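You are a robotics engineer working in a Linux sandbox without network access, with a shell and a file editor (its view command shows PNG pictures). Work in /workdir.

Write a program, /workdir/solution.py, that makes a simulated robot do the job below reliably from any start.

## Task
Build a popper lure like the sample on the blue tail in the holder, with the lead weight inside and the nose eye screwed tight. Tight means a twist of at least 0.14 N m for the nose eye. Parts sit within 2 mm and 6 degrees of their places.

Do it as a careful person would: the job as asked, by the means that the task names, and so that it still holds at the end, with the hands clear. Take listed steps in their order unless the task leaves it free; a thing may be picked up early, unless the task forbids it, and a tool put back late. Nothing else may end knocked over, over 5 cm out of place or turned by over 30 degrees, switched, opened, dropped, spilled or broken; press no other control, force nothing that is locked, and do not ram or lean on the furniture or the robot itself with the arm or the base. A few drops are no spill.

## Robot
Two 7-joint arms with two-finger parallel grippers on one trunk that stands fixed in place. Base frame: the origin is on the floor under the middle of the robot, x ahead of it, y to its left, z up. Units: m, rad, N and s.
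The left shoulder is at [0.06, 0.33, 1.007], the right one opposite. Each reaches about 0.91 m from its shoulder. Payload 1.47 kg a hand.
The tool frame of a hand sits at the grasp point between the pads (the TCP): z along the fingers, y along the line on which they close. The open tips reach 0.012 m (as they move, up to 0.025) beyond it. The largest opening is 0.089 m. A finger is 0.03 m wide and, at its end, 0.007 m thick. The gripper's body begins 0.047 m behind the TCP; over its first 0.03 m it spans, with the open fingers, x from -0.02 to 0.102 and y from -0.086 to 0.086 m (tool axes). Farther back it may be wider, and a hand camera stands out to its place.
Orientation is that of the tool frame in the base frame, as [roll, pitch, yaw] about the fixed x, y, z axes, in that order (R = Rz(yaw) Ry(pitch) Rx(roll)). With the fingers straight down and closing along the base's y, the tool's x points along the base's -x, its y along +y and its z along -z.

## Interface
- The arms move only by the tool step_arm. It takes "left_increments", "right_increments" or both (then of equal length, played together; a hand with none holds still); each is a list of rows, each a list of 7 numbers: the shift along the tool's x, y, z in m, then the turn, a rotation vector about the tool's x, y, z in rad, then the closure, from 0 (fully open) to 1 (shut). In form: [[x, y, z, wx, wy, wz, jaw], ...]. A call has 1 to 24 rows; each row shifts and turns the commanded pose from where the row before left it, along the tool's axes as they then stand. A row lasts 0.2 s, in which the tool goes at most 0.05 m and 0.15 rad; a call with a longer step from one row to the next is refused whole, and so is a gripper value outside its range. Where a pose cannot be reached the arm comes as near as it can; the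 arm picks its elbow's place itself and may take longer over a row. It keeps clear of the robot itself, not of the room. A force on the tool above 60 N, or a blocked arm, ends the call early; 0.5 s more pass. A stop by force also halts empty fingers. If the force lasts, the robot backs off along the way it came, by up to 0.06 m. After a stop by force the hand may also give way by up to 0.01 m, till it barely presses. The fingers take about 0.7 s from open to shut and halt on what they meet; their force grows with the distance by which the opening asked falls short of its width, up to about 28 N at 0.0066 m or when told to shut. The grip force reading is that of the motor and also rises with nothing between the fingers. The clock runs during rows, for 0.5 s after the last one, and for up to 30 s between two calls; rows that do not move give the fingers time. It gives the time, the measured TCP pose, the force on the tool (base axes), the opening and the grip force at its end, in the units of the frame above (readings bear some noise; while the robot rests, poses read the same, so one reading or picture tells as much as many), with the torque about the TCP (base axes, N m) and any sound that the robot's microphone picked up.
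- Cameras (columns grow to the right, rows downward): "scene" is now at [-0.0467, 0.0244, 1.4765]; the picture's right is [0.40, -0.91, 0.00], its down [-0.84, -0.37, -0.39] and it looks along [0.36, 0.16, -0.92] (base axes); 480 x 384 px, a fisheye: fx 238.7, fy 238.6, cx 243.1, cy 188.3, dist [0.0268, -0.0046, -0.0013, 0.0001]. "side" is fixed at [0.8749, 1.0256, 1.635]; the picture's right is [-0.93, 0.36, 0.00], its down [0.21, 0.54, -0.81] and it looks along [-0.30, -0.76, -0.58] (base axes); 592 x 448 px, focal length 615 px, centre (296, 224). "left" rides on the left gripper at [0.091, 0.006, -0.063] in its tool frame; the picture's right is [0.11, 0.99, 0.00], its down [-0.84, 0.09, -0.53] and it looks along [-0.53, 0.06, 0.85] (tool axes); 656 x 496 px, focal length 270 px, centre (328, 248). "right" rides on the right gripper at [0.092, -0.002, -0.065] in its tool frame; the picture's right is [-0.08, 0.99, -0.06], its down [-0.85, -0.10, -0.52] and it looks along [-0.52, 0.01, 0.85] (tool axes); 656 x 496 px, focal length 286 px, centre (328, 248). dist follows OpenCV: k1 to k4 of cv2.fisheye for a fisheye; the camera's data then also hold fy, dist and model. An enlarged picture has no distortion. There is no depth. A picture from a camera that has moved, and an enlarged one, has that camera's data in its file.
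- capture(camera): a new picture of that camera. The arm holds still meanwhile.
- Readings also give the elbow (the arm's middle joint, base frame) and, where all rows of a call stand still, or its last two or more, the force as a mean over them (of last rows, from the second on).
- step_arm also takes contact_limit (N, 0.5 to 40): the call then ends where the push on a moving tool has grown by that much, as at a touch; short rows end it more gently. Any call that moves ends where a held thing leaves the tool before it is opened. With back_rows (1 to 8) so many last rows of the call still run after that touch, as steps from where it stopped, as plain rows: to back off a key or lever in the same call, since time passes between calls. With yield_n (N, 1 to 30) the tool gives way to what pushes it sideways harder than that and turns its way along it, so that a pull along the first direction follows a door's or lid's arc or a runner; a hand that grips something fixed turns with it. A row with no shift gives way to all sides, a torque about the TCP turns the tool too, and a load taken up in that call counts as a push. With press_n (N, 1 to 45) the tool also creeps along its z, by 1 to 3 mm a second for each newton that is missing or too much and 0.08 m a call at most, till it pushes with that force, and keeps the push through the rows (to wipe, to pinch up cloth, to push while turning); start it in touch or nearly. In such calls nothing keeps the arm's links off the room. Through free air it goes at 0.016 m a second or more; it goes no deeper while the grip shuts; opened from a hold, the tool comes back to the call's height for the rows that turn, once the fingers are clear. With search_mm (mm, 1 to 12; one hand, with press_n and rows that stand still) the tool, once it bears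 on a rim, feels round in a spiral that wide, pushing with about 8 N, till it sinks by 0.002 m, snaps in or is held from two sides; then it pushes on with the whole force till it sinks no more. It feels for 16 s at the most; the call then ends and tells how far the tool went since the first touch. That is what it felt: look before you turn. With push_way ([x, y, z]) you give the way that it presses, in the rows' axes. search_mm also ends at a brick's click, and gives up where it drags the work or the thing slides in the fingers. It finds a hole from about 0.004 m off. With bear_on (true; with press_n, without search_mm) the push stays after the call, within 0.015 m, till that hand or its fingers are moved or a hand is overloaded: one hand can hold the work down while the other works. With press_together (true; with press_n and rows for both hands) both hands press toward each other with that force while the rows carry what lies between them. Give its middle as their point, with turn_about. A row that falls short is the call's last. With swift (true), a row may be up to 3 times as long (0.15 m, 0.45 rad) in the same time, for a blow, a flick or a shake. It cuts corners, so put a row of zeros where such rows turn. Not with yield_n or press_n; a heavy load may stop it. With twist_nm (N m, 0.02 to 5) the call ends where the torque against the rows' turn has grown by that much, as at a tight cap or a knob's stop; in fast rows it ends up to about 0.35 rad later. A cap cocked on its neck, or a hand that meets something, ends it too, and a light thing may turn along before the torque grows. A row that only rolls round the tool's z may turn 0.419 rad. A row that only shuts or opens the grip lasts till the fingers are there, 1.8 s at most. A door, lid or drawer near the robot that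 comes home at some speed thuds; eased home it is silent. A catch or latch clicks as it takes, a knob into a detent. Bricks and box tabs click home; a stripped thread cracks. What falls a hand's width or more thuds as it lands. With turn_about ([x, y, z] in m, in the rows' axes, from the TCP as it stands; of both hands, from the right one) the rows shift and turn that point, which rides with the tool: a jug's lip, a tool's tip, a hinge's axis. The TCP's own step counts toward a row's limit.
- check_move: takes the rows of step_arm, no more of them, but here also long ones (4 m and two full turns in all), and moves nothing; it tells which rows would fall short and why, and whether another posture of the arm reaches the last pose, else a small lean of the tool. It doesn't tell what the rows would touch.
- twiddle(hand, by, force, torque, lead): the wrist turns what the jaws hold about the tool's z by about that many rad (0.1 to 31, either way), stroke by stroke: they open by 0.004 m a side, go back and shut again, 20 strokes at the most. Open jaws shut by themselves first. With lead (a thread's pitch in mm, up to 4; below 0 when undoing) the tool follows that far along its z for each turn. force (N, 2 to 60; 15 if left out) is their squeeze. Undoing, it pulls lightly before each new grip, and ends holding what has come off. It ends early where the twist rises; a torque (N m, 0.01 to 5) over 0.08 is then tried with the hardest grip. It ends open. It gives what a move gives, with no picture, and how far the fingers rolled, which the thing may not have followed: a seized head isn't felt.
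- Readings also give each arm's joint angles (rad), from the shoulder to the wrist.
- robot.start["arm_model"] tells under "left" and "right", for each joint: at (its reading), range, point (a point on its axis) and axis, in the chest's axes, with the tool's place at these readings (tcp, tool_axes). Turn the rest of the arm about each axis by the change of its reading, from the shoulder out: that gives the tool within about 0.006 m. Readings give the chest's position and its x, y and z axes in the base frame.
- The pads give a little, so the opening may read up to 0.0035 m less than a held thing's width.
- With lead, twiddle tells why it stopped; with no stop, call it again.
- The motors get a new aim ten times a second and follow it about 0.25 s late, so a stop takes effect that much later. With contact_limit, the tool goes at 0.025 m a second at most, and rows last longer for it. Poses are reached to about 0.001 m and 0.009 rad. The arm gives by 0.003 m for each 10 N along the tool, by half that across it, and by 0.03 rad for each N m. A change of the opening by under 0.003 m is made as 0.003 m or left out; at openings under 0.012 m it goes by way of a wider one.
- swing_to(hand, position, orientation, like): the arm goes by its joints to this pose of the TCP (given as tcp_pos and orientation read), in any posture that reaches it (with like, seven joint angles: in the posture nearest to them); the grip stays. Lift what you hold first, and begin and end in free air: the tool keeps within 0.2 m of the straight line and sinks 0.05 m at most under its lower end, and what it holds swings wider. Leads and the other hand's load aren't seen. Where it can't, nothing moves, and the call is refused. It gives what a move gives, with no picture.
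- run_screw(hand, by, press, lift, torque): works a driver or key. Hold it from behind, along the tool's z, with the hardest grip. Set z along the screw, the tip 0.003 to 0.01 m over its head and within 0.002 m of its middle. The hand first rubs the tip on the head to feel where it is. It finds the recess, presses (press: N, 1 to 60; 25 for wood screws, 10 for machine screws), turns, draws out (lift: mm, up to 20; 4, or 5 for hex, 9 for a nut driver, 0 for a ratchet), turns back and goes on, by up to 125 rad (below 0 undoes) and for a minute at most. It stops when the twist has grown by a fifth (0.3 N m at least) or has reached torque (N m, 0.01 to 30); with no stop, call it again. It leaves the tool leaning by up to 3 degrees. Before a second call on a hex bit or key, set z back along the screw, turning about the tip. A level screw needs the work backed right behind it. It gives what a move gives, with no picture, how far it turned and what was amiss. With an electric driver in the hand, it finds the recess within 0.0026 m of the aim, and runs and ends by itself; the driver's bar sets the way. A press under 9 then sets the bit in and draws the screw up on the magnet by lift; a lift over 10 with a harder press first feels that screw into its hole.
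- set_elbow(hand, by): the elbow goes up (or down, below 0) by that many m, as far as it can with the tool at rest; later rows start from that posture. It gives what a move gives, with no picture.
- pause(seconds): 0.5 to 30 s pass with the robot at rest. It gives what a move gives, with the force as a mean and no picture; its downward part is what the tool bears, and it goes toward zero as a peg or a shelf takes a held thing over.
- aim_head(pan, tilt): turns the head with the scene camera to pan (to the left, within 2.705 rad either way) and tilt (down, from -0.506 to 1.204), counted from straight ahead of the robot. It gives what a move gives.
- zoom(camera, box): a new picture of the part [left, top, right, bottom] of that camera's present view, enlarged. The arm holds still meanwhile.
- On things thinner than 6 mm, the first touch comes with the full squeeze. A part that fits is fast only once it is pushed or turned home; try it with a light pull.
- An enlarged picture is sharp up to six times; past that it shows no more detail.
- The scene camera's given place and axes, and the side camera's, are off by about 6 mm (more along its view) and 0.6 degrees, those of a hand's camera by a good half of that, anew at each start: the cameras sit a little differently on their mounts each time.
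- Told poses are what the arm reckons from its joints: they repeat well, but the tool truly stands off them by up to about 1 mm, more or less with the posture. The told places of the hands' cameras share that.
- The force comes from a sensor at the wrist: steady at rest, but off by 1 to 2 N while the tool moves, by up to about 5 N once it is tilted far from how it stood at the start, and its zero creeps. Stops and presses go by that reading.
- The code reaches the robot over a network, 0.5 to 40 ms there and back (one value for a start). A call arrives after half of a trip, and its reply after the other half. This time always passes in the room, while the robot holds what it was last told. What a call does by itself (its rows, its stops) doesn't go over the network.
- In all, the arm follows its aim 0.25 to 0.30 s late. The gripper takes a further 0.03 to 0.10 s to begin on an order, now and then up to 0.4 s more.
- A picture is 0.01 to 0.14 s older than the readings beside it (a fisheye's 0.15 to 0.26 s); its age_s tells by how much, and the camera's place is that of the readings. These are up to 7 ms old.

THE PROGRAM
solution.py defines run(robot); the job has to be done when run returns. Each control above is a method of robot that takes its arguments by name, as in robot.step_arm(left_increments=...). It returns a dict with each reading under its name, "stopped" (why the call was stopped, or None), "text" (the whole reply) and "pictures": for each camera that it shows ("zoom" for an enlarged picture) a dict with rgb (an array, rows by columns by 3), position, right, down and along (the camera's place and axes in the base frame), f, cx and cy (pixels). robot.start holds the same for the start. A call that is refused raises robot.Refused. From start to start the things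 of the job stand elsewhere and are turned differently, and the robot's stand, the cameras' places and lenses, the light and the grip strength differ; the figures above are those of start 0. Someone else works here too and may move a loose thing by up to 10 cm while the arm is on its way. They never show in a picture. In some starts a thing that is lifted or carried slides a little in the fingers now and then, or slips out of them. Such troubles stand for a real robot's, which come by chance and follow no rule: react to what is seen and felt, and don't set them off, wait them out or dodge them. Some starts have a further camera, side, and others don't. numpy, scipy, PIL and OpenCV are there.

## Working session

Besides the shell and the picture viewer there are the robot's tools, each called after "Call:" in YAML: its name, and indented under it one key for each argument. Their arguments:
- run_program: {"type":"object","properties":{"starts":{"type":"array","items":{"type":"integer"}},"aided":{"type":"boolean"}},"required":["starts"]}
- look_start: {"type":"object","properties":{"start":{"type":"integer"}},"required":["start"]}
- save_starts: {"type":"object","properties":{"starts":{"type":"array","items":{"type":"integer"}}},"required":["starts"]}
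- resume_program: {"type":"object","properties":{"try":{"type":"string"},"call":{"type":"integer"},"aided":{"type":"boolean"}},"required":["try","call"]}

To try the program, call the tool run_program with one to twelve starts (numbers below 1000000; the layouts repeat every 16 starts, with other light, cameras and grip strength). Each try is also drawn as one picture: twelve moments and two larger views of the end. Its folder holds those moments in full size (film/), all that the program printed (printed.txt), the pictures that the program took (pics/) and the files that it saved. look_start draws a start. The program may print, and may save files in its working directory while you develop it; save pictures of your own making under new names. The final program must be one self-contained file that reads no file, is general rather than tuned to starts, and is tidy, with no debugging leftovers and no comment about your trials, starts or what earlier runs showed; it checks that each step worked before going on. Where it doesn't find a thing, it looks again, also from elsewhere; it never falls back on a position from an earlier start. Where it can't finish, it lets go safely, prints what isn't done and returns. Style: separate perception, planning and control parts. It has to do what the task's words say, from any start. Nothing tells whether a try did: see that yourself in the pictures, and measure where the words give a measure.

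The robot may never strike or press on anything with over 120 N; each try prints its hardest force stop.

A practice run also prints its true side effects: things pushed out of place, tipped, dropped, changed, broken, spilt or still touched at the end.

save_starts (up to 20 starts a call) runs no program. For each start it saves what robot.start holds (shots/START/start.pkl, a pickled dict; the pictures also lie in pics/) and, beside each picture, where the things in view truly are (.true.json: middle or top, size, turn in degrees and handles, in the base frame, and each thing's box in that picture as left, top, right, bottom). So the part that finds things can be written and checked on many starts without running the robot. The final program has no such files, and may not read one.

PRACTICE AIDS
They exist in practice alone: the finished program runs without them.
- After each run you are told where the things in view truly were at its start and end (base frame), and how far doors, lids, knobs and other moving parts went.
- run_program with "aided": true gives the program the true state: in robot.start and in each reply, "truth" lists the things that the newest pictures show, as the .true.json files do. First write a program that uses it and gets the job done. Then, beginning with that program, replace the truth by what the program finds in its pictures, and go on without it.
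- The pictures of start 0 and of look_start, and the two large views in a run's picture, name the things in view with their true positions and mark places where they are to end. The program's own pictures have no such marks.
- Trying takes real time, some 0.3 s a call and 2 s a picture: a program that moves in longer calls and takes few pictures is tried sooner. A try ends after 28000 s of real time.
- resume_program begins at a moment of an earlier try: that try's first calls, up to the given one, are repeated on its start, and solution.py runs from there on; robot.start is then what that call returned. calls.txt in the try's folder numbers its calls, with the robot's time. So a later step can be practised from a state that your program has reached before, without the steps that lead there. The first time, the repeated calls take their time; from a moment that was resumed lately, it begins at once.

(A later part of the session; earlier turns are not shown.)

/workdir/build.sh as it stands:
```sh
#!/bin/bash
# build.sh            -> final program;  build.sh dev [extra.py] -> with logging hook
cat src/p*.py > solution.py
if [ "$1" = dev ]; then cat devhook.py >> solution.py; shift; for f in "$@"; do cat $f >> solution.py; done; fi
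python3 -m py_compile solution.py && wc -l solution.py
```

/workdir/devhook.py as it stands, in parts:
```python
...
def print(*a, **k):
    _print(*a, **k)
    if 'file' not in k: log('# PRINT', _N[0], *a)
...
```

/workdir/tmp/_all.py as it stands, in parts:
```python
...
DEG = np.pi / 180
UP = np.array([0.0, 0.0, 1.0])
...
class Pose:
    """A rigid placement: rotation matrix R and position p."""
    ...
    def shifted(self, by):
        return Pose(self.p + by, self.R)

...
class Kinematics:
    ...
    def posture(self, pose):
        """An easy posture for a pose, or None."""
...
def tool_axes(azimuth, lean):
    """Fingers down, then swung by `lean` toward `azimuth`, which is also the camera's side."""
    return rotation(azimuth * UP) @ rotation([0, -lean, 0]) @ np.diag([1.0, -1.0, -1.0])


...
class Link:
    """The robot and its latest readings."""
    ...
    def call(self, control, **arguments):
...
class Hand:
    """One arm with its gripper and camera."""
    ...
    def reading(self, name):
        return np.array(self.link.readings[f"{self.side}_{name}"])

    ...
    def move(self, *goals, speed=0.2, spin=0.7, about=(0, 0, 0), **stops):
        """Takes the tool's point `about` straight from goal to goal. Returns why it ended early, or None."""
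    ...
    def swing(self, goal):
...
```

```bash
cd /workdir && for n in 130 133; do echo == $n; grep "^#\|REFUSED" runs/016_start$n/log.txt | grep "STROKE\|threaded\|REFUSED\|PRINT\|holder_yaw\|transfer" | cut -c1-200 | awk '/STROKE/{printf "%s%s ", $5,$6; next}{print}'; done
```

```text
== 130
# 35 holder_yaw => -1.540 0.5s
# 66 holder_yaw => -1.529 0.7s
# 79 transfer  lead weight => T(L P([708.2 147.5 837.9] yaw-15.0 tilt142.0) -> P([681.7 -19.9 907.9] yaw-27.6 tilt142.0) wire=True) 0.7s
# 101 find_threaded v101 lead weight P([685.1 -21.7 864.2] yaw-87.6 tilt0.0) => [0.649, P([685.  -21.7 864.8] yaw-87.6 tilt0.1)] 0.0s
# 101 transfer  white body => T(R P([ 578.6 -160.9  859. ] yaw15.0 tilt155.0) -> P([683.9 -22.4 934. ] yaw32.4 tilt155.0) wire=True) 0.8s
# 125 find_threaded v125 white body P([686.3 -21.8 874. ] yaw-87.6 tilt0.0) => [0.822, P([686.6 -21.7 874.2] yaw-87.6 tilt0.0)] 0.1s
# 125 transfer  hook collar => T(L P([677.   85.4 828.3] yaw-20.3 tilt155.0) -> P([688.  -22.7 949.1] yaw-27.6 tilt155.0) wire=True) 0.6s
# 149 find_threaded v149 hook collar P([685.1 -21.7 920.2] yaw-87.6 tilt0.0) => [0.590, P([684.4 -21.6 921.1] yaw-173.1 tilt0.5)] 1.0s
# 163 find_threaded v163 hook collar P([686.3 -21.8 919. ] yaw-87.6 tilt0.0) => [0.679, P([686.2 -22.  919.3] yaw-88.0 tilt0.3)] 1.0s
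# 163 transfer  red head => T(R P([ 652.2 -154.5  858.4] yaw15.0 tilt155.0) -> P([684.7 -22.9 985.2] yaw32.4 tilt155.0) wire=True) 0.7s
# 186 find_threaded v186 red head P([686.3 -21.8 927. ] yaw-87.6 tilt0.0) => [0.694, P([687.  -22.  926.9] yaw-179.6 tilt0.0)] 0.1s
# 199 find_threaded v199 red head P([686.3 -21.8 927. ] yaw-87.6 tilt0.0) => [0.678, P([687.  -22.4 926.8] yaw89.9 tilt0.0)] 0.2s
# 212 find_threaded v212 red head P([686.3 -21.8 927. ] yaw-87.6 tilt0.0) => [0.677, P([687.2 -22.4 926.5] yaw93.6 tilt0.0)] 0.2s
# 212 transfer  nose eye => T(R P([565.9  33.1 826.3] yaw-120.3 tilt180.0) -> P([668.2 -33.3 995.7] yaw-147.6 tilt80.0) wire=True) 0.3s
222 REFUSED swing_to was refused: it found no way there; nothing moved
# PRINT 222 Setback with the nose eye: swing_to was refused: it found no way there; nothing moved.
# 236 transfer  nose eye => T(R P([568.5  33.9 826.3] yaw-119.3 tilt180.0) -> P([667.2 -34.  995.4] yaw-147.6 tilt80.0) wire=True) 0.3s
245 REFUSED swing_to was refused: it found no way there; nothing moved
# PRINT 245 Setback with the nose eye: swing_to was refused: it found no way there; nothing moved.
# 258 transfer  nose eye => T(R P([568.2  33.1 826.3] yaw-118.9 tilt180.0) -> P([667.2 -34.  995.4] yaw-147.6 tilt80.0) wire=True) 0.3s
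267 REFUSED swing_to was refused: it found no way there; nothing moved
# PRINT 267 Setback with the nose eye: swing_to was refused: it found no way there; nothing moved.
# 280 transfer  nose eye => T(R P([570.2  32.6 826.3] yaw-116.0 tilt180.0) -> P([667.2 -34.  995.4] yaw-147.6 tilt80.0) wire=True) 0.3s
# 301 find_threaded v301 nose eye P([686.3 -21.8 965.5] yaw-87.6 tilt0.0) => [0.697, P([686.9 -21.9 969.5] yaw-56.8 tilt0.2)] 0.2s
[0.041,False] [0.020,False] [-0.041,False] [-0.012,False] [0.010,True] [0.011,False] [-0.002,False] [-0.010,True] [-0.020,False] [0.021,True] [0.011,False] [-0.011,False] [0.021,False] [0.021,False] [0.010,False] [0.011,True] [0.028,False] [-0.011,False] [0.019,False] [0.020,False] [0.008,False] [0.040,False] [0.021,False] [-0.009,False] [-0.010,False] [0.040,False] [0.013,True] [0.218,False] # 490 find_threaded v490 nose eye P([686.3 -21.8 965.5] yaw-87.6 tilt0.0) => [0.668, P([687.2 -21.6 965.2] yaw81.1 tilt0.3)] 0.2s
# PRINT 492 The lure is built and its nose eye is tight.
== 133
# 35 holder_yaw => -1.464 0.5s
# 66 holder_yaw => -1.460 0.7s
# 79 transfer  lead weight => T(L P([512.   35.3 826.8] yaw-60.0 tilt142.0) -> P([615.4  80.9 896.8] yaw-8.7 tilt142.0) wire=True) 0.6s
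# 101 find_threaded v101 lead weight P([619.1  80.4 853.1] yaw-83.7 tilt0.0) => [0.581, P([619.   80.1 853.6] yaw-83.7 tilt0.1)] 0.0s
# 101 transfer  white body => T(L P([505.4 135.3 847.8] yaw-45.0 tilt155.0) -> P([617.8  80.9 922.8] yaw-23.7 tilt155.0) wire=True) 0.8s
# 124 find_threaded v124 white body P([619.1  80.4 864.1] yaw-83.7 tilt0.0) => [0.800, P([619.2  80.4 864.6] yaw-83.7 tilt0.1)] 0.1s
# 124 transfer  hook collar => T(L P([630.6 252.9 815.2] yaw-34.2 tilt180.0) -> P([626.4  77.1 937.2] yaw-23.7 tilt180.0) wire=True) 0.4s
# 147 find_threaded v147 hook collar P([619.1  80.4 909.1] yaw-83.7 tilt0.0) => [0.688, P([618.6  80.5 909.7] yaw117.9 tilt0.5)] 1.0s
# 160 find_threaded v160 hook collar P([619.1  80.4 909.1] yaw-83.7 tilt0.0) => [0.622, P([618.9  79.9 910. ] yaw-153.7 tilt0.5)] 1.0s
# 173 find_threaded v173 hook collar P([619.1  80.4 909.1] yaw-83.7 tilt0.0) => [0.706, P([619.1  80.1 909.9] yaw-80.2 tilt0.4)] 1.0s
# 173 transfer  red head => T(L P([550.6 215.  848.5] yaw-0.0 tilt155.0) -> P([617.3  81.1 976.5] yaw-23.7 tilt155.0) wire=True) 0.8s
# 196 find_threaded v196 red head P([619.1  80.4 917.1] yaw-83.7 tilt0.0) => [0.697, P([619.3  80.  917.4] yaw119.0 tilt0.0)] 0.2s
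# 209 find_threaded v209 red head P([619.1  80.4 917.1] yaw-83.7 tilt0.0) => [0.703, P([619.1  80.  917.4] yaw98.1 tilt0.0)] 0.2s
# 209 transfer  nose eye => T(L P([648.1 -50.8 819.5] yaw-14.2 tilt155.0) -> P([558.6 216.7 819.5] yaw15.8 tilt155.0) wire=False) 0.8s
# PRINT 218 Setback with the nose eye: the left hand did not get to its place (stopped in row 4 (left hand): the held thing left the tool; the commanded pose is now the measured one).
# 228 transfer  nose eye => T(L P([653.4 -44.7 819.5] yaw16.3 tilt155.0) -> P([558.5 216.8 819.5] yaw16.3 tilt155.0) wire=False) 0.7s
# 240 transfer  nose eye => T(L P([565.2 218.7 816.4] yaw16.3 tilt180.0) -> P([605.7  98.6 985.6] yaw126.3 tilt80.0) wire=True) 0.2s
# 262 find_threaded v262 nose eye P([619.1  80.4 955.6] yaw-83.7 tilt0.0) => [0.672, P([619.4  80.3 960.3] yaw36.4 tilt0.2)] 0.2s
[0.011,False] [0.031,False] [0.031,False] [0.011,False] [0.042,False] [0.021,False] [-0.011,False] [0.041,False] [0.053,False] [0.021,False] [0.022,False] [0.031,False] [0.021,False] [0.010,False] [0.031,False] [-0.000,False] [0.041,False] [0.041,False] [0.050,False] [0.021,False] [0.020,False] [-0.020,False] [0.052,False] [0.042,False] [0.130,True] [0.341,False] # 382 find_threaded v382 nose eye P([619.1  80.4 955.6] yaw-83.7 tilt0.0) => [0.643, P([619.4  80.6 955.7] yaw-20.8 tilt0.0)] 0.2s
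# PRINT 384 The lure is built and its nose eye is tight.
```

```bash
cd /workdir && cat > x6.py <<'E'
def _run(robot):
    link = Link(robot)
    link.readings['pictures'] = link.call('capture', camera='right')['pictures']
    h = Hand(link, 'right'); h.opening = 0
    def show(t): print(t, h.reading('joint angles'), h.reading('elbow'), link.readings['time'])
    def go(p, az, lean):
        s = h.move(Pose(p, tool_axes(az*DEG, lean*DEG))); show('go %s %s %s %s' % (p, az, lean, s))
    def sw(p, az, lean):
        g = Pose(p, tool_axes(az*DEG, lean*DEG))
        try: h.swing(g); show('swing %s %s %s like %s' % (p, az, lean, h.arm.posture(g)))
        except Setback as e: print(e)
    go([.602,.0495,1.1645], 33.2, 100)
    go([.58,.035,1.04], 33.2, 100)
    go([.602,.0495,1.1645], 33.2, 100)
    go([.602,.0495,1.1645], 33.2, 30)
    for k in range(3):
        go([.602,.0495,1.1], -12, 36)
        go([.602,.0495,1.1], 78, 36)
    go([.55,-.2,1.1], 0, 36)
    go([.6,.2,1.1], 40, 36)
    go([.55,-.2,1.1], 0, 36)
    go([.602,.0495,1.1], 33.2, 30)
    r=link.call('set_elbow', hand='right', by=0.1); show('elbow '+r['text'].split('time')[0])
    for lean in (50,60,70,80,90,100):
        sw([.602,.0495,1.15], 33.2, lean)
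E
./build.sh dev x6.py
```

```text
1539 solution.py
```

Call:
resume_program:
  try: "016_start131"
  call: 206

```text
start 131: the program ran to its end; ended at 318 s after 20 calls; force stops 0; side effects: popper eye is still touched; picture: runs/018_start131/film.png
truly, at the start (base frame, m): lead weight middle [0.511, 0.235, 0.811], turned 0.0 degrees; white lure body middle [0.536, 0.082, 0.824], turned -58.0 degrees; silver hook collar middle [0.612, 0.156, 0.805], turned 178.0 degrees; red lure head middle [0.593, 0.268, 0.825], turned -13.0 degrees; nose eye middle [0.545, -0.078, 0.806], turned 40.0 degrees; blue lure tail middle [0.639, 0.073, 0.889], turned -87.0 degrees
truly, at the end (base frame, m): white lure body middle [0.638, 0.073, 0.897], turned -59.0 degrees; silver hook collar middle [0.639, 0.069, 0.923], turned -86.0 degrees; red lure head middle [0.639, 0.073, 0.951], turned -84.0 degrees; nose eye middle [0.621, 0.062, 1.14], turned 123.0 degrees; blue lure tail middle [0.639, 0.073, 0.889], turned -87.0 degrees; lure sample middle [0.727, 0.086, 0.826], turned -78.0 degrees; measuring jug middle [0.864, 0.023, 0.874], turned 101.0 degrees; blue tub lid middle [0.863, 0.218, 0.858], turned -87.0 degrees
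truly, parts that move: tackle drawer slides from 0 (shut) to 320 (open) mm: 39.8 at the start, 39.8 to 39.8 on the way, 39.8 at the end
go [0.602, 0.0495, 1.1645] 33.2 100 None [ 0.48  0.06  0.14  2.02 -3.06  0.68  3.06] [ 0.12 -0.29  1.3 ] 292.8
go [0.58, 0.035, 1.04] 33.2 100 None [ 0.48  0.17  0.16  2.28 -3.06  1.06  3.06] [ 0.15 -0.28  1.29] 294.3
go [0.602, 0.0495, 1.1645] 33.2 100 None [ 0.46  0.06  0.17  2.03 -3.06  0.69  3.06] [ 0.12 -0.29  1.3 ] 295.9
go [0.602, 0.0495, 1.1645] 33.2 30 out of reach [ 0.82  0.82 -1.03  0.47 -2.2  -1.19  2.94] [ 0.25 -0.19  1.19] 298.3
go [0.602, 0.0495, 1.1] -12 36 out of reach [ 0.85  0.87 -1.2   0.46 -2.1  -1.23  3.01] [ 0.25 -0.18  1.18] 300.2
go [0.602, 0.0495, 1.1] 78 36 out of reach [ 0.74  0.89 -1.11  0.4  -2.   -1.28  2.81] [ 0.27 -0.2   1.17] 301.2
go [0.602, 0.0495, 1.1] -12 36 out of reach [ 0.89  0.97 -1.6   0.55 -1.67 -1.36  2.85] [ 0.25 -0.18  1.17] 302.4
go [0.602, 0.0495, 1.1] 78 36 out of reach [ 0.74  0.98 -1.51  0.37 -1.6  -1.4   2.8 ] [ 0.28 -0.2   1.17] 303.4
go [0.602, 0.0495, 1.1] -12 36 out of reach [ 0.89  1.   -1.65  0.55 -1.61 -1.39  2.85] [ 0.26 -0.17  1.17] 304.4
go [0.602, 0.0495, 1.1] 78 36 out of reach [ 0.78  1.   -1.6   0.39 -1.57 -1.41  2.85] [ 0.27 -0.2   1.17] 305.1
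go [0.55, -0.2, 1.1] 0 36 None [ 1.32  0.99 -2.02  1.67 -1.89 -1.35  2.56] [ 0.16 -0.12  1.19] 307.4
go [0.6, 0.2, 1.1] 40 36 out of reach [ 0.9   1.05 -1.75  0.49 -1.63 -1.48  3.06] [ 0.26 -0.17  1.16] 309.5
go [0.55, -0.2, 1.1] 0 36 None [ 1.31  0.99 -2.02  1.68 -1.87 -1.36  2.55] [ 0.17 -0.12  1.19] 311.6
go [0.602, 0.0495, 1.1] 33.2 30 out of reach [ 0.78  1.03 -1.68  0.46 -1.64 -1.56  2.97] [ 0.27 -0.19  1.16] 313.4
elbow  [ 0.78  1.03 -1.68  0.47 -1.64 -1.56  2.96] [ 0.27 -0.19  1.16] 314.3
swing_to was refused: it found no way there; nothing moved
the right hand cannot reach its place
the right hand cannot reach its place
swing_to was refused: it found no way there; nothing moved
solution.py:1539: UserWarning: Gimbal lock detected. Setting third angle to zero since it is not possible to uniquely determine all angles.
  sw([.602,.0495,1.15], 33.2, lean)
swing [0.602, 0.0495, 1.15] 33.2 90 like [ 0.64  0.27  0.    2.14  0.08 -0.84 -0.05] [ 1.63  1.13 -1.71  2.06 -0.4  -1.02  1.45] [ 0.1  -0.07  1.14] 317.1
swing [0.602, 0.0495, 1.15] 33.2 100 like [ 0.63  0.4   0.    2.09  0.06 -1.09 -0.04] [ 1.61  1.2  -1.6   2.09 -0.05 -1.09  1.29] [ 0.1  -0.06  1.12] 318.2
```

```bash
cd /workdir && grep "^#\|REFUSED" runs/016_start132/log.txt | grep "threaded\|REFUSED\|PRINT\|transfer\|identify" | cut -c1-220; grep -B4 "REFUSED" runs/016_start132/log.txt | cut -c1-200 | head -30; grep "^#\|REFUSED" runs/016_start129/log.txt | grep "threaded\|REFUSED\|PRINT\|transfer\|identify\|sample\|resting" | cut -c1-220 | head -30
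cat > x6.py <<'E'
def _run(robot):
    link = Link(robot)
    link.readings['pictures'] = link.call('capture', camera='left')['pictures']
    h = Hand(link, 'left'); h.opening = 0
    print(h.move(h.aim.shifted(0.2748*UP)))
    for k in range(8):
        r = link.call('capture', camera='left')
        r = link.call('capture', camera='scene')
        print(r['time'] if 'time' in r else '', [t for t in r['truth'] if 'collar' in str(t)])
E
./build.sh dev x6.py
```

```text
# 75 identify v75 red head [ 513.5 -176.7  820. ] 0.796 => [0.814, P([ 513.4 -176.7  796. ] yaw0.0 tilt0.0)] 0.4s
# 76 identify v76 white body [ 636.7 -128.2  818.5] 0.796 => [0.947, P([ 636.5 -128.   796. ] yaw0.0 tilt0.0)] 0.4s
# 77 identify v77 hook collar [568.9  38.3 800. ] 0.796 => [0.691, P([568.6  38.  796. ] yaw9.8 tilt0.0)] 0.4s
# 78 identify v78 lead weight [525.2 161.2 806. ] 0.796 => [0.887, P([525.2 161.5 796. ] yaw0.0 tilt0.0)] 0.3s
# 79 identify v79 nose eye [583.4  92.2 800.6] 0.796 => [0.742, P([587.4  76.7 803.5] yaw-166.3 tilt100.0)] 0.7s
# 79 transfer  lead weight => T(L P([522.5 164.1 831.6] yaw-45.0 tilt142.0) -> P([616.4 -62.6 901.6] yaw-33.3 tilt142.0) wire=True) 0.8s
# PRINT 87 Setback with the lead weight: the left hand did not get to its place (stopped in row 6 (left hand): the held thing left the tool; the commanded pose is now the measured one).
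# 97 identify v97 white body [562.8  47.9 818.5] 0.796 => [0.302, P([564.  49. 796.] yaw0.0 tilt0.0)] 0.3s
# 98 identify v98 white body [472.9 405.9 818.5] 0.796 => [0.370, P([498.8 418.7 814.6] yaw-95.9 tilt87.0)] 0.3s
# 99 identify v99 white body [459.   29.3 818.5] 0.796 => [0.355, P([476.9  19.5 814.6] yaw-95.7 tilt87.0)] 0.3s
# 100 identify v100 white body [455.   21.4 815.8] 0.796 => [0.341, P([476.7  19.6 814.6] yaw-95.1 tilt87.0)] 0.3s
# 101 identify v101 white body [467.9 420.7 815.8] 0.796 => [0.319, P([499.7 423.  814.6] yaw-94.3 tilt87.0)] 0.4s
# 102 identify v102 white body [475.1 420.9 815.8] 0.796 => [0.354, P([499.  419.  814.6] yaw-94.9 tilt87.0)] 0.3s
# 103 identify v103 white body [569.4  36.4 818.5] 0.796 => [0.294, P([564.  49. 796.] yaw0.0 tilt0.0)] 0.3s
# 104 identify v104 white body [491.  -84.5 818.5] 0.796 => [0.251, P([515.8 -97.1 814.6] yaw-99.1 tilt87.0)] 0.3s
# 105 identify v105 white body [474.4 416.2 818.5] 0.796 => [0.369, P([498.9 418.8 814.6] yaw-95.4 tilt87.0)] 0.3s
# 106 identify v106 hook collar [569.4  37.  800. ] 0.796 => [0.708, P([569.2  37.4 796. ] yaw9.8 tilt0.0)] 0.4s
# 107 identify v107 lead weight [580.1  99.  806. ] 0.796 => [0.427, P([585.5 106.6 803. ] yaw-33.5 tilt90.0)] 0.3s
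# 108 identify v108 lead weight [495.9 -90.6 806. ] 0.796 => [0.591, P([491.4 -93.5 803. ] yaw52.2 tilt90.0)] 0.3s
# 109 identify v109 lead weight [384.7 161.5 806. ] 0.796 => [0.257, P([369.7 176.6 803. ] yaw-5.1 tilt90.0)] 0.3s
# 110 identify v110 lead weight [581.9  97.5 803. ] 0.796 => [0.402, P([579.9  98.5 796. ] yaw0.0 tilt0.0)] 0.3s
# 111 identify v111 lead weight [ 499.1 -100.2  803. ] 0.796 => [0.602, P([491.4 -93.5 803. ] yaw52.2 tilt90.0)] 0.3s
# 112 identify v112 nose eye [583.8  91.9 800.6] 0.796 => [0.611, P([584.3  75.4 803.5] yaw-175.0 tilt100.0)] 0.6s
# 120 identify v120 red head [ 513.5 -177.3  820. ] 0.796 => [0.707, P([ 513.4 -176.9  796. ] yaw0.0 tilt0.0)] 0.4s
# 121 identify v121 white body [ 636.7 -128.6  818.5] 0.796 => [0.945, P([ 636.6 -128.3  796. ] yaw0.0 tilt0.0)] 0.3s
# 121 transfer  lead weight => T(L P([ 510.4 -108.2  821.2] yaw-37.8 tilt180.0) -> P([611.4 -48.4 890. ] yaw-105.7 tilt90.0) wire=True) 0.1s
# 143 find_threaded v143 lead weight P([619.6 -64.7 858. ] yaw-93.3 tilt0.0) => [0.612, P([619.6 -65.1 857.8] yaw-93.3 tilt0.1)] 0.0s
# 143 transfer  white body => T(R P([ 636.6 -134.5  851.7] yaw90.0 tilt130.0) -> P([613.3 -64.3 926.7] yaw-3.3 tilt130.0) wire=True) 0.4s
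154 REFUSED swing_to was refused: it found no way there; nothing moved
# PRINT 154 Setback with the white body: swing_to was refused: it found no way there; nothing moved.
# 168 identify v168 red head [ 572.9 -167.   820.7] 0.797 => [0.829, P([ 573.  -166.8  796.7] yaw0.0 tilt0.0)] 0.4s
# 169 identify v169 white body [ 637.6 -128.5  819.2] 0.797 => [0.939, P([ 637.2 -128.3  796.7] yaw0.0 tilt0.0)] 0.3s
# 170 identify v170 hook collar [569.8  37.5 800.7] 0.797 => [0.685, P([569.7  37.1 796.7] yaw9.6 tilt0.0)] 0.4s
# 171 identify v171 nose eye [584.3  91.5 801.4] 0.797 => [0.714, P([588.4  76.1 804.3] yaw-166.4 tilt100.0)] 0.5s
# 171 transfer  white body => T(R P([ 638.3 -132.   853.5] yaw105.0 tilt142.0) -> P([616.1 -65.5 928.5] yaw11.7 tilt142.0) wire=True) 0.4s
# 193 find_threaded v193 white body P([619.9 -64.7 869.7] yaw-93.3 tilt0.0) => [0.795, P([619.  -64.9 870. ] yaw-93.3 tilt0.1)] 0.1s
# 193 transfer  hook collar => T(R P([575.9  42.2 820.8] yaw39.6 tilt180.0) -> P([627.  -61.1 942.8] yaw26.7 tilt180.0) wire=True) 0.3s
# 216 find_threaded v216 hook collar P([619.9 -64.7 914.7] yaw-93.3 tilt0.0) => [0.515, P([619.4 -64.9 915. ] yaw-78.0 tilt0.5)] 1.0s
# 229 find_threaded v229 hook collar P([619.9 -64.7 914.7] yaw-93.3 tilt0.0) => [0.654, P([619.5 -65.  915. ] yaw-18.5 tilt0.2)] 1.1s
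# 242 find_threaded v242 hook collar P([619.9 -64.7 914.7] yaw-93.3 tilt0.0) => [0.722, P([619.6 -64.3 914.9] yaw-90.0 tilt0.5)] 1.0s
# 242 transfer  red head => T(R P([ 571.1 -167.4  854.1] yaw15.0 tilt155.0) -> P([618.1 -65.6 982.1] yaw26.7 tilt155.0) wire=True) 0.6s
# 265 find_threaded v265 red head P([619.9 -64.7 922.7] yaw-93.3 tilt0.0) => [0.711, P([620.1 -64.7 923. ] yaw138.3 tilt0.0)] 0.2s
# 278 find_threaded v278 red head P([619.9 -64.7 922.7] yaw-93.3 tilt0.0) => [0.680, P([620.2 -65.3 922.9] yaw89.9 tilt0.0)] 0.2s
# 278 transfer  nose eye => T(L P([581.5 104.7 822. ] yaw103.6 tilt180.0) -> P([601.  -52.3 991.2] yaw146.7 tilt80.0) wire=True) 0.2s
289 REFUSED swing_to was refused: it found no way there; nothing moved
# PRINT 289 Setback with the nose eye: swing_to was refused: it found no way there; nothing moved.
# PRINT 291 Stopped: the left hand did not get to its place (stopped in row 5 (left hand): the held thing left the tool; the commanded pose is now the measured one).
# PRINT 294 Not mounted: nose eye
151 t173.7 step_ r 11 rows [-42.1   0.   35.3   0.    0.    0. ] {'contact_limit': 4} -> p [ 637.3 -134.7  853. ] F [0.4, 0.1, -0.9] T [0.1, 0.03, 0.04] w53.8 g 0.1  
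# 151 lower => 0.000 0.0s
152 t175.8 step_ r 2 rows [0. 0. 0. 0. 0. 0.]  -> p [ 637.5 -135.3  853.2] F [0.4, -0.3, -1.1] T [0.17, 0.03, 0.03] w41.7 g 28.0  
153 t177.7 step_ r 7 rows [ 187.8    0.  -157.6    0.     0.     0. ]  -> p [ 637.5 -135.9 1097.8] F [0.1, -0.4, -1.9] T [0.22, 0.0, 0.0] w41.7 g 27.8  
154 REFUSED swing_to was refused: it found no way there; nothing moved
--
286 t385.9 step_ l 12 rows [ 0.  0. 55.  0.  0.  0.] {'contact_limit': 4} -> p [580.5 104.5 821.3] F [-1.1, -0.2, -0.1] T [0.03, -0.16, 0.0] w34.3 g 0.0  
# 286 lower => 0.000 0.0s
287 t387.0 step_ l 2 rows [0. 0. 0. 0. 0. 0.]  -> p [580.4 104.5 821.2] F [-0.6, -0.5, -0.5] T [0.06, -0.08, 0.0] w22.2 g 27.6  
288 t389.2 step_ l 8 rows [   0.     0.  -272.1    0.     0.     0. ]  -> p [ 580.4  104.7 1092.4] F [-0.6, -0.6, -0.9] T [0.08, -0.08, -0.01] w22.2 g 27.8  
289 REFUSED swing_to was refused: it found no way there; nothing moved
# 70 find_sample v70 P([696.3  42.2 866.2] yaw-89.0 tilt0.0) => P([791.8  61.  823.7] yaw5.8 tilt90.0) 0.5s
# 75 find_resting v75 red head P([589.3  -9.4 793.2] yaw0.0 tilt0.0) 0.014 6.283 => [0.864, P([589.5  -9.4 793.2] yaw0.0 tilt0.0)] 0.1s
# 75 find_resting v75 red head P([589.2  13.9 814.2] yaw0.0 tilt88.0) 0.014 6.283 => [0.318, P([612.5 -12.6 814.2] yaw-76.4 tilt88.0)] 0.3s
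# 75 find_resting v75 red head P([589.3  -9.4 841.2] yaw0.0 tilt180.0) 0.014 6.283 => [0.329, P([589.5  -7.6 841.2] yaw0.0 tilt180.0)] 0.0s
# 75 identify v75 red head [589.3  -9.4 817.2] 0.793 => [0.864, P([589.5  -9.4 793.2] yaw0.0 tilt0.0)] 0.4s
# 76 find_resting v76 white body P([636.4 184.8 793.2] yaw0.0 tilt0.0) 0.014 6.283 => [0.951, P([636.1 184.5 793.2] yaw0.0 tilt0.0)] 0.1s
# 76 find_resting v76 white body P([636.6 207.8 811.8] yaw0.0 tilt87.0) 0.014 6.283 => [0.286, P([616.7 186.4 811.8] yaw94.3 tilt87.0)] 0.2s
# 76 find_resting v76 white body P([636.4 184.8 838.2] yaw0.0 tilt180.0) 0.014 6.283 => [0.158, P([638.2 188.  838.2] yaw0.0 tilt180.0)] 0.0s
# 76 identify v76 white body [636.4 184.8 815.7] 0.793 => [0.951, P([636.1 184.5 793.2] yaw0.0 tilt0.0)] 0.4s
# 77 find_resting v77 hook collar P([621.6  93.2 793.2] yaw0.0 tilt0.0) 0.014 6.283 => [0.614, P([621.5  93.  793.2] yaw-100.7 tilt0.0)] 0.4s
# 77 identify v77 hook collar [621.6  93.2 797.2] 0.793 => [0.614, P([621.5  93.  793.2] yaw-100.7 tilt0.0)] 0.4s
# 78 find_resting v78 lead weight P([702.4 148.5 793.2] yaw0.0 tilt0.0) 0.014 6.283 => [0.825, P([702.6 148.4 793.2] yaw0.0 tilt0.0)] 0.1s
# 78 find_resting v78 lead weight P([703.2 158.9 800.2] yaw0.0 tilt90.0) 0.014 6.283 => [0.339, P([697.8 153.4 800.2] yaw32.1 tilt90.0)] 0.2s
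# 78 identify v78 lead weight [702.4 148.5 803.2] 0.793 => [0.825, P([702.6 148.4 793.2] yaw0.0 tilt0.0)] 0.3s
# 79 find_resting v79 nose eye P([571.4 -67.9 800.7] yaw0.0 tilt100.0) 0.014 6.283 => [0.685, P([555.3 -81.2 800.7] yaw78.5 tilt100.0)] 0.4s
# 79 find_resting v79 nose eye P([572.2 -78.7 793.2] yaw0.0 tilt0.0) 0.014 6.283 => [0.314, P([577.8 -80.3 793.2] yaw15.1 tilt0.0)] 0.3s
# 79 identify v79 nose eye [571.4 -84.2 797.9] 0.793 => [0.685, P([555.3 -81.2 800.7] yaw78.5 tilt100.0)] 0.7s
# 79 transfer  lead weight => T(L P([698.9 149.4 828.9] yaw-15.0 tilt142.0) -> P([693.   44.  898.9] yaw-29.0 tilt142.0) wire=True) 1.5s
# 83 find_resting v83 lead weight P([702.6 148.4 793.2] yaw0.0 tilt0.0) 0.008 => [0.623, P([702.6 148.1 793.2] yaw0.0 tilt0.0)] 0.1s
# 101 find_threaded v101 lead weight P([696.3  42.2 855.2] yaw-89.0 tilt0.0) => [0.570, P([696.2  42.6 855.3] yaw-89.0 tilt0.1)] 0.0s
# 101 transfer  white body => T(L P([634.8 184.8 849.9] yaw-15.0 tilt155.0) -> P([695.1  42.8 924.9] yaw-29.0 tilt155.0) wire=True) 0.7s
# 106 find_resting v106 white body P([636.1 184.5 793.2] yaw0.0 tilt0.0) 0.008 => [0.950, P([636.5 184.4 793.2] yaw0.0 tilt0.0)] 0.1s
# 124 find_threaded v124 white body P([696.3  42.2 866.2] yaw-89.0 tilt0.0) => [0.804, P([696.   42.2 867. ] yaw-89.0 tilt0.1)] 0.0s
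# 124 transfer  hook collar => T(L P([620.1  95.  820.5] yaw-55.7 tilt142.0) -> P([694.1  43.4 942.5] yaw-29.0 tilt142.0) wire=True) 0.2s
# 129 find_resting v129 hook collar P([621.5  93.  793.2] yaw-100.7 tilt0.0) 0.008 => [0.709, P([621.7  92.9 793.2] yaw-101.2 tilt0.0)] 0.1s
# PRINT 133 Setback with the hook collar: the left hand did not get to its place (stopped in row 8 (left hand): the held thing left the tool; the commanded pose is now the measured one).
# 137 find_sample v137 P([696.3  42.2 866.2] yaw-89.0 tilt0.0) => P([791.7  60.3 824.3] yaw5.8 tilt90.0) 0.5s
# 142 find_resting v142 red head P([589.7  -9.1 793.2] yaw0.0 tilt0.0) 0.014 6.283 => [0.810, P([589.6  -9.2 793.2] yaw0.0 tilt0.0)] 0.1s
# 142 find_resting v142 red head P([589.7  15.2 814.2] yaw0.0 tilt88.0) 0.014 6.283 => [0.281, P([599.1 -28.  814.2] yaw-155.6 tilt88.0)] 0.2s
# 142 find_resting v142 red head P([589.7  -9.1 841.2] yaw0.0 tilt180.0) 0.014 6.283 => [0.361, P([589.6 -10.1 841.2] yaw0.0 tilt180.0)] 0.0s
1523 solution.py
```

Call:
resume_program:
  try: "016_start129"
  call: 132
  aided: true

```text
start 129: the program ran to its end; ended at 164 s after 18 calls; force stops 0; side effects: popper collar is still touched; picture: runs/019_start129/film.png
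truly, at the start (base frame, m): lead weight middle [0.703, 0.148, 0.803], turned -109.0 degrees; white lure body middle [0.637, 0.184, 0.816], turned -162.0 degrees; silver hook collar middle [0.621, 0.088, 0.797], turned -102.0 degrees; red lure head middle [0.59, -0.01, 0.817], turned -119.0 degrees; nose eye middle [0.572, -0.084, 0.798], turned 79.0 degrees
truly, at the end (base frame, m): lead weight middle [0.697, 0.042, 0.865], turned -129.0 degrees; white lure body middle [0.697, 0.042, 0.889], turned -176.0 degrees; silver hook collar middle [0.62, 0.088, 1.072], turned -105.0 degrees; red lure head middle [0.59, -0.01, 0.817], turned -119.0 degrees; nose eye middle [0.572, -0.084, 0.798], turned 79.0 degrees; blue lure tail middle [0.697, 0.042, 0.881], turned -89.0 degrees; lure sample middle [0.787, 0.032, 0.818], turned -84.0 degrees; blue tub lid middle [0.933, 0.144, 0.85], turned -94.0 degrees; white rinse tub middle [0.933, 0.144, 0.823], turned -94.0 degrees; measuring jug middle [0.96, -0.043, 0.866], turned 143.0 degrees; tackle drawer middle [0.735, 0.164, 0.674], slid to 0.0 (shut 0.0, open 0.32); nail brush middle [0.876, 0.334, 0.81], turned -33.0 degrees
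truly, parts that move: tackle drawer slides from 0 (shut) to 320 (open) mm: 0 at the start, 0 to 0 on the way, 0 at the end
None
 [{'name': 'silver hook collar', 'centre': [0.62, 0.089, 1.072], 'size': [0.052, 0.042, 0.008], 'yaw': -105.0, 'tilt': 0, 'foot_top_z': [1.068, 1.076]}]
 [{'name': 'silver hook collar', 'centre': [0.62, 0.089, 1.072], 'size': [0.052, 0.042, 0.008], 'yaw': -105.0, 'tilt': 0, 'foot_top_z': [1.068, 1.076]}]
 [{'name': 'silver hook collar', 'centre': [0.62, 0.089, 1.072], 'size': [0.052, 0.042, 0.008], 'yaw': -105.0, 'tilt': 0, 'foot_top_z': [1.068, 1.076]}]
 [{'name': 'silver hook collar', 'centre': [0.62, 0.089, 1.072], 'size': [0.052, 0.042, 0.008], 'yaw': -105.0, 'tilt': 0, 'foot_top_z': [1.068, 1.076]}]
 [{'name': 'silver hook collar', 'centre': [0.62, 0.089, 1.072], 'size': [0.052, 0.042, 0.008], 'yaw': -105.0, 'tilt': 0, 'foot_top_z': [1.068, 1.076]}]
 [{'name': 'silver hook collar', 'centre': [0.62, 0.089, 1.072], 'size': [0.052, 0.042, 0.008], 'yaw': -105.0, 'tilt': 0, 'foot_top_z': [1.068, 1.076]}]
 [{'name': 'silver hook collar', 'centre': [0.62, 0.088, 1.072], 'size': [0.052, 0.042, 0.008], 'yaw': -105.0, 'tilt': 0, 'foot_top_z': [1.068, 1.076]}]
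 [{'name': 'silver hook collar', 'centre': [0.62, 0.088, 1.072], 'size': [0.052, 0.042, 0.008], 'yaw': -105.0, 'tilt': 0, 'foot_top_z': [1.068, 1.076]}]
```

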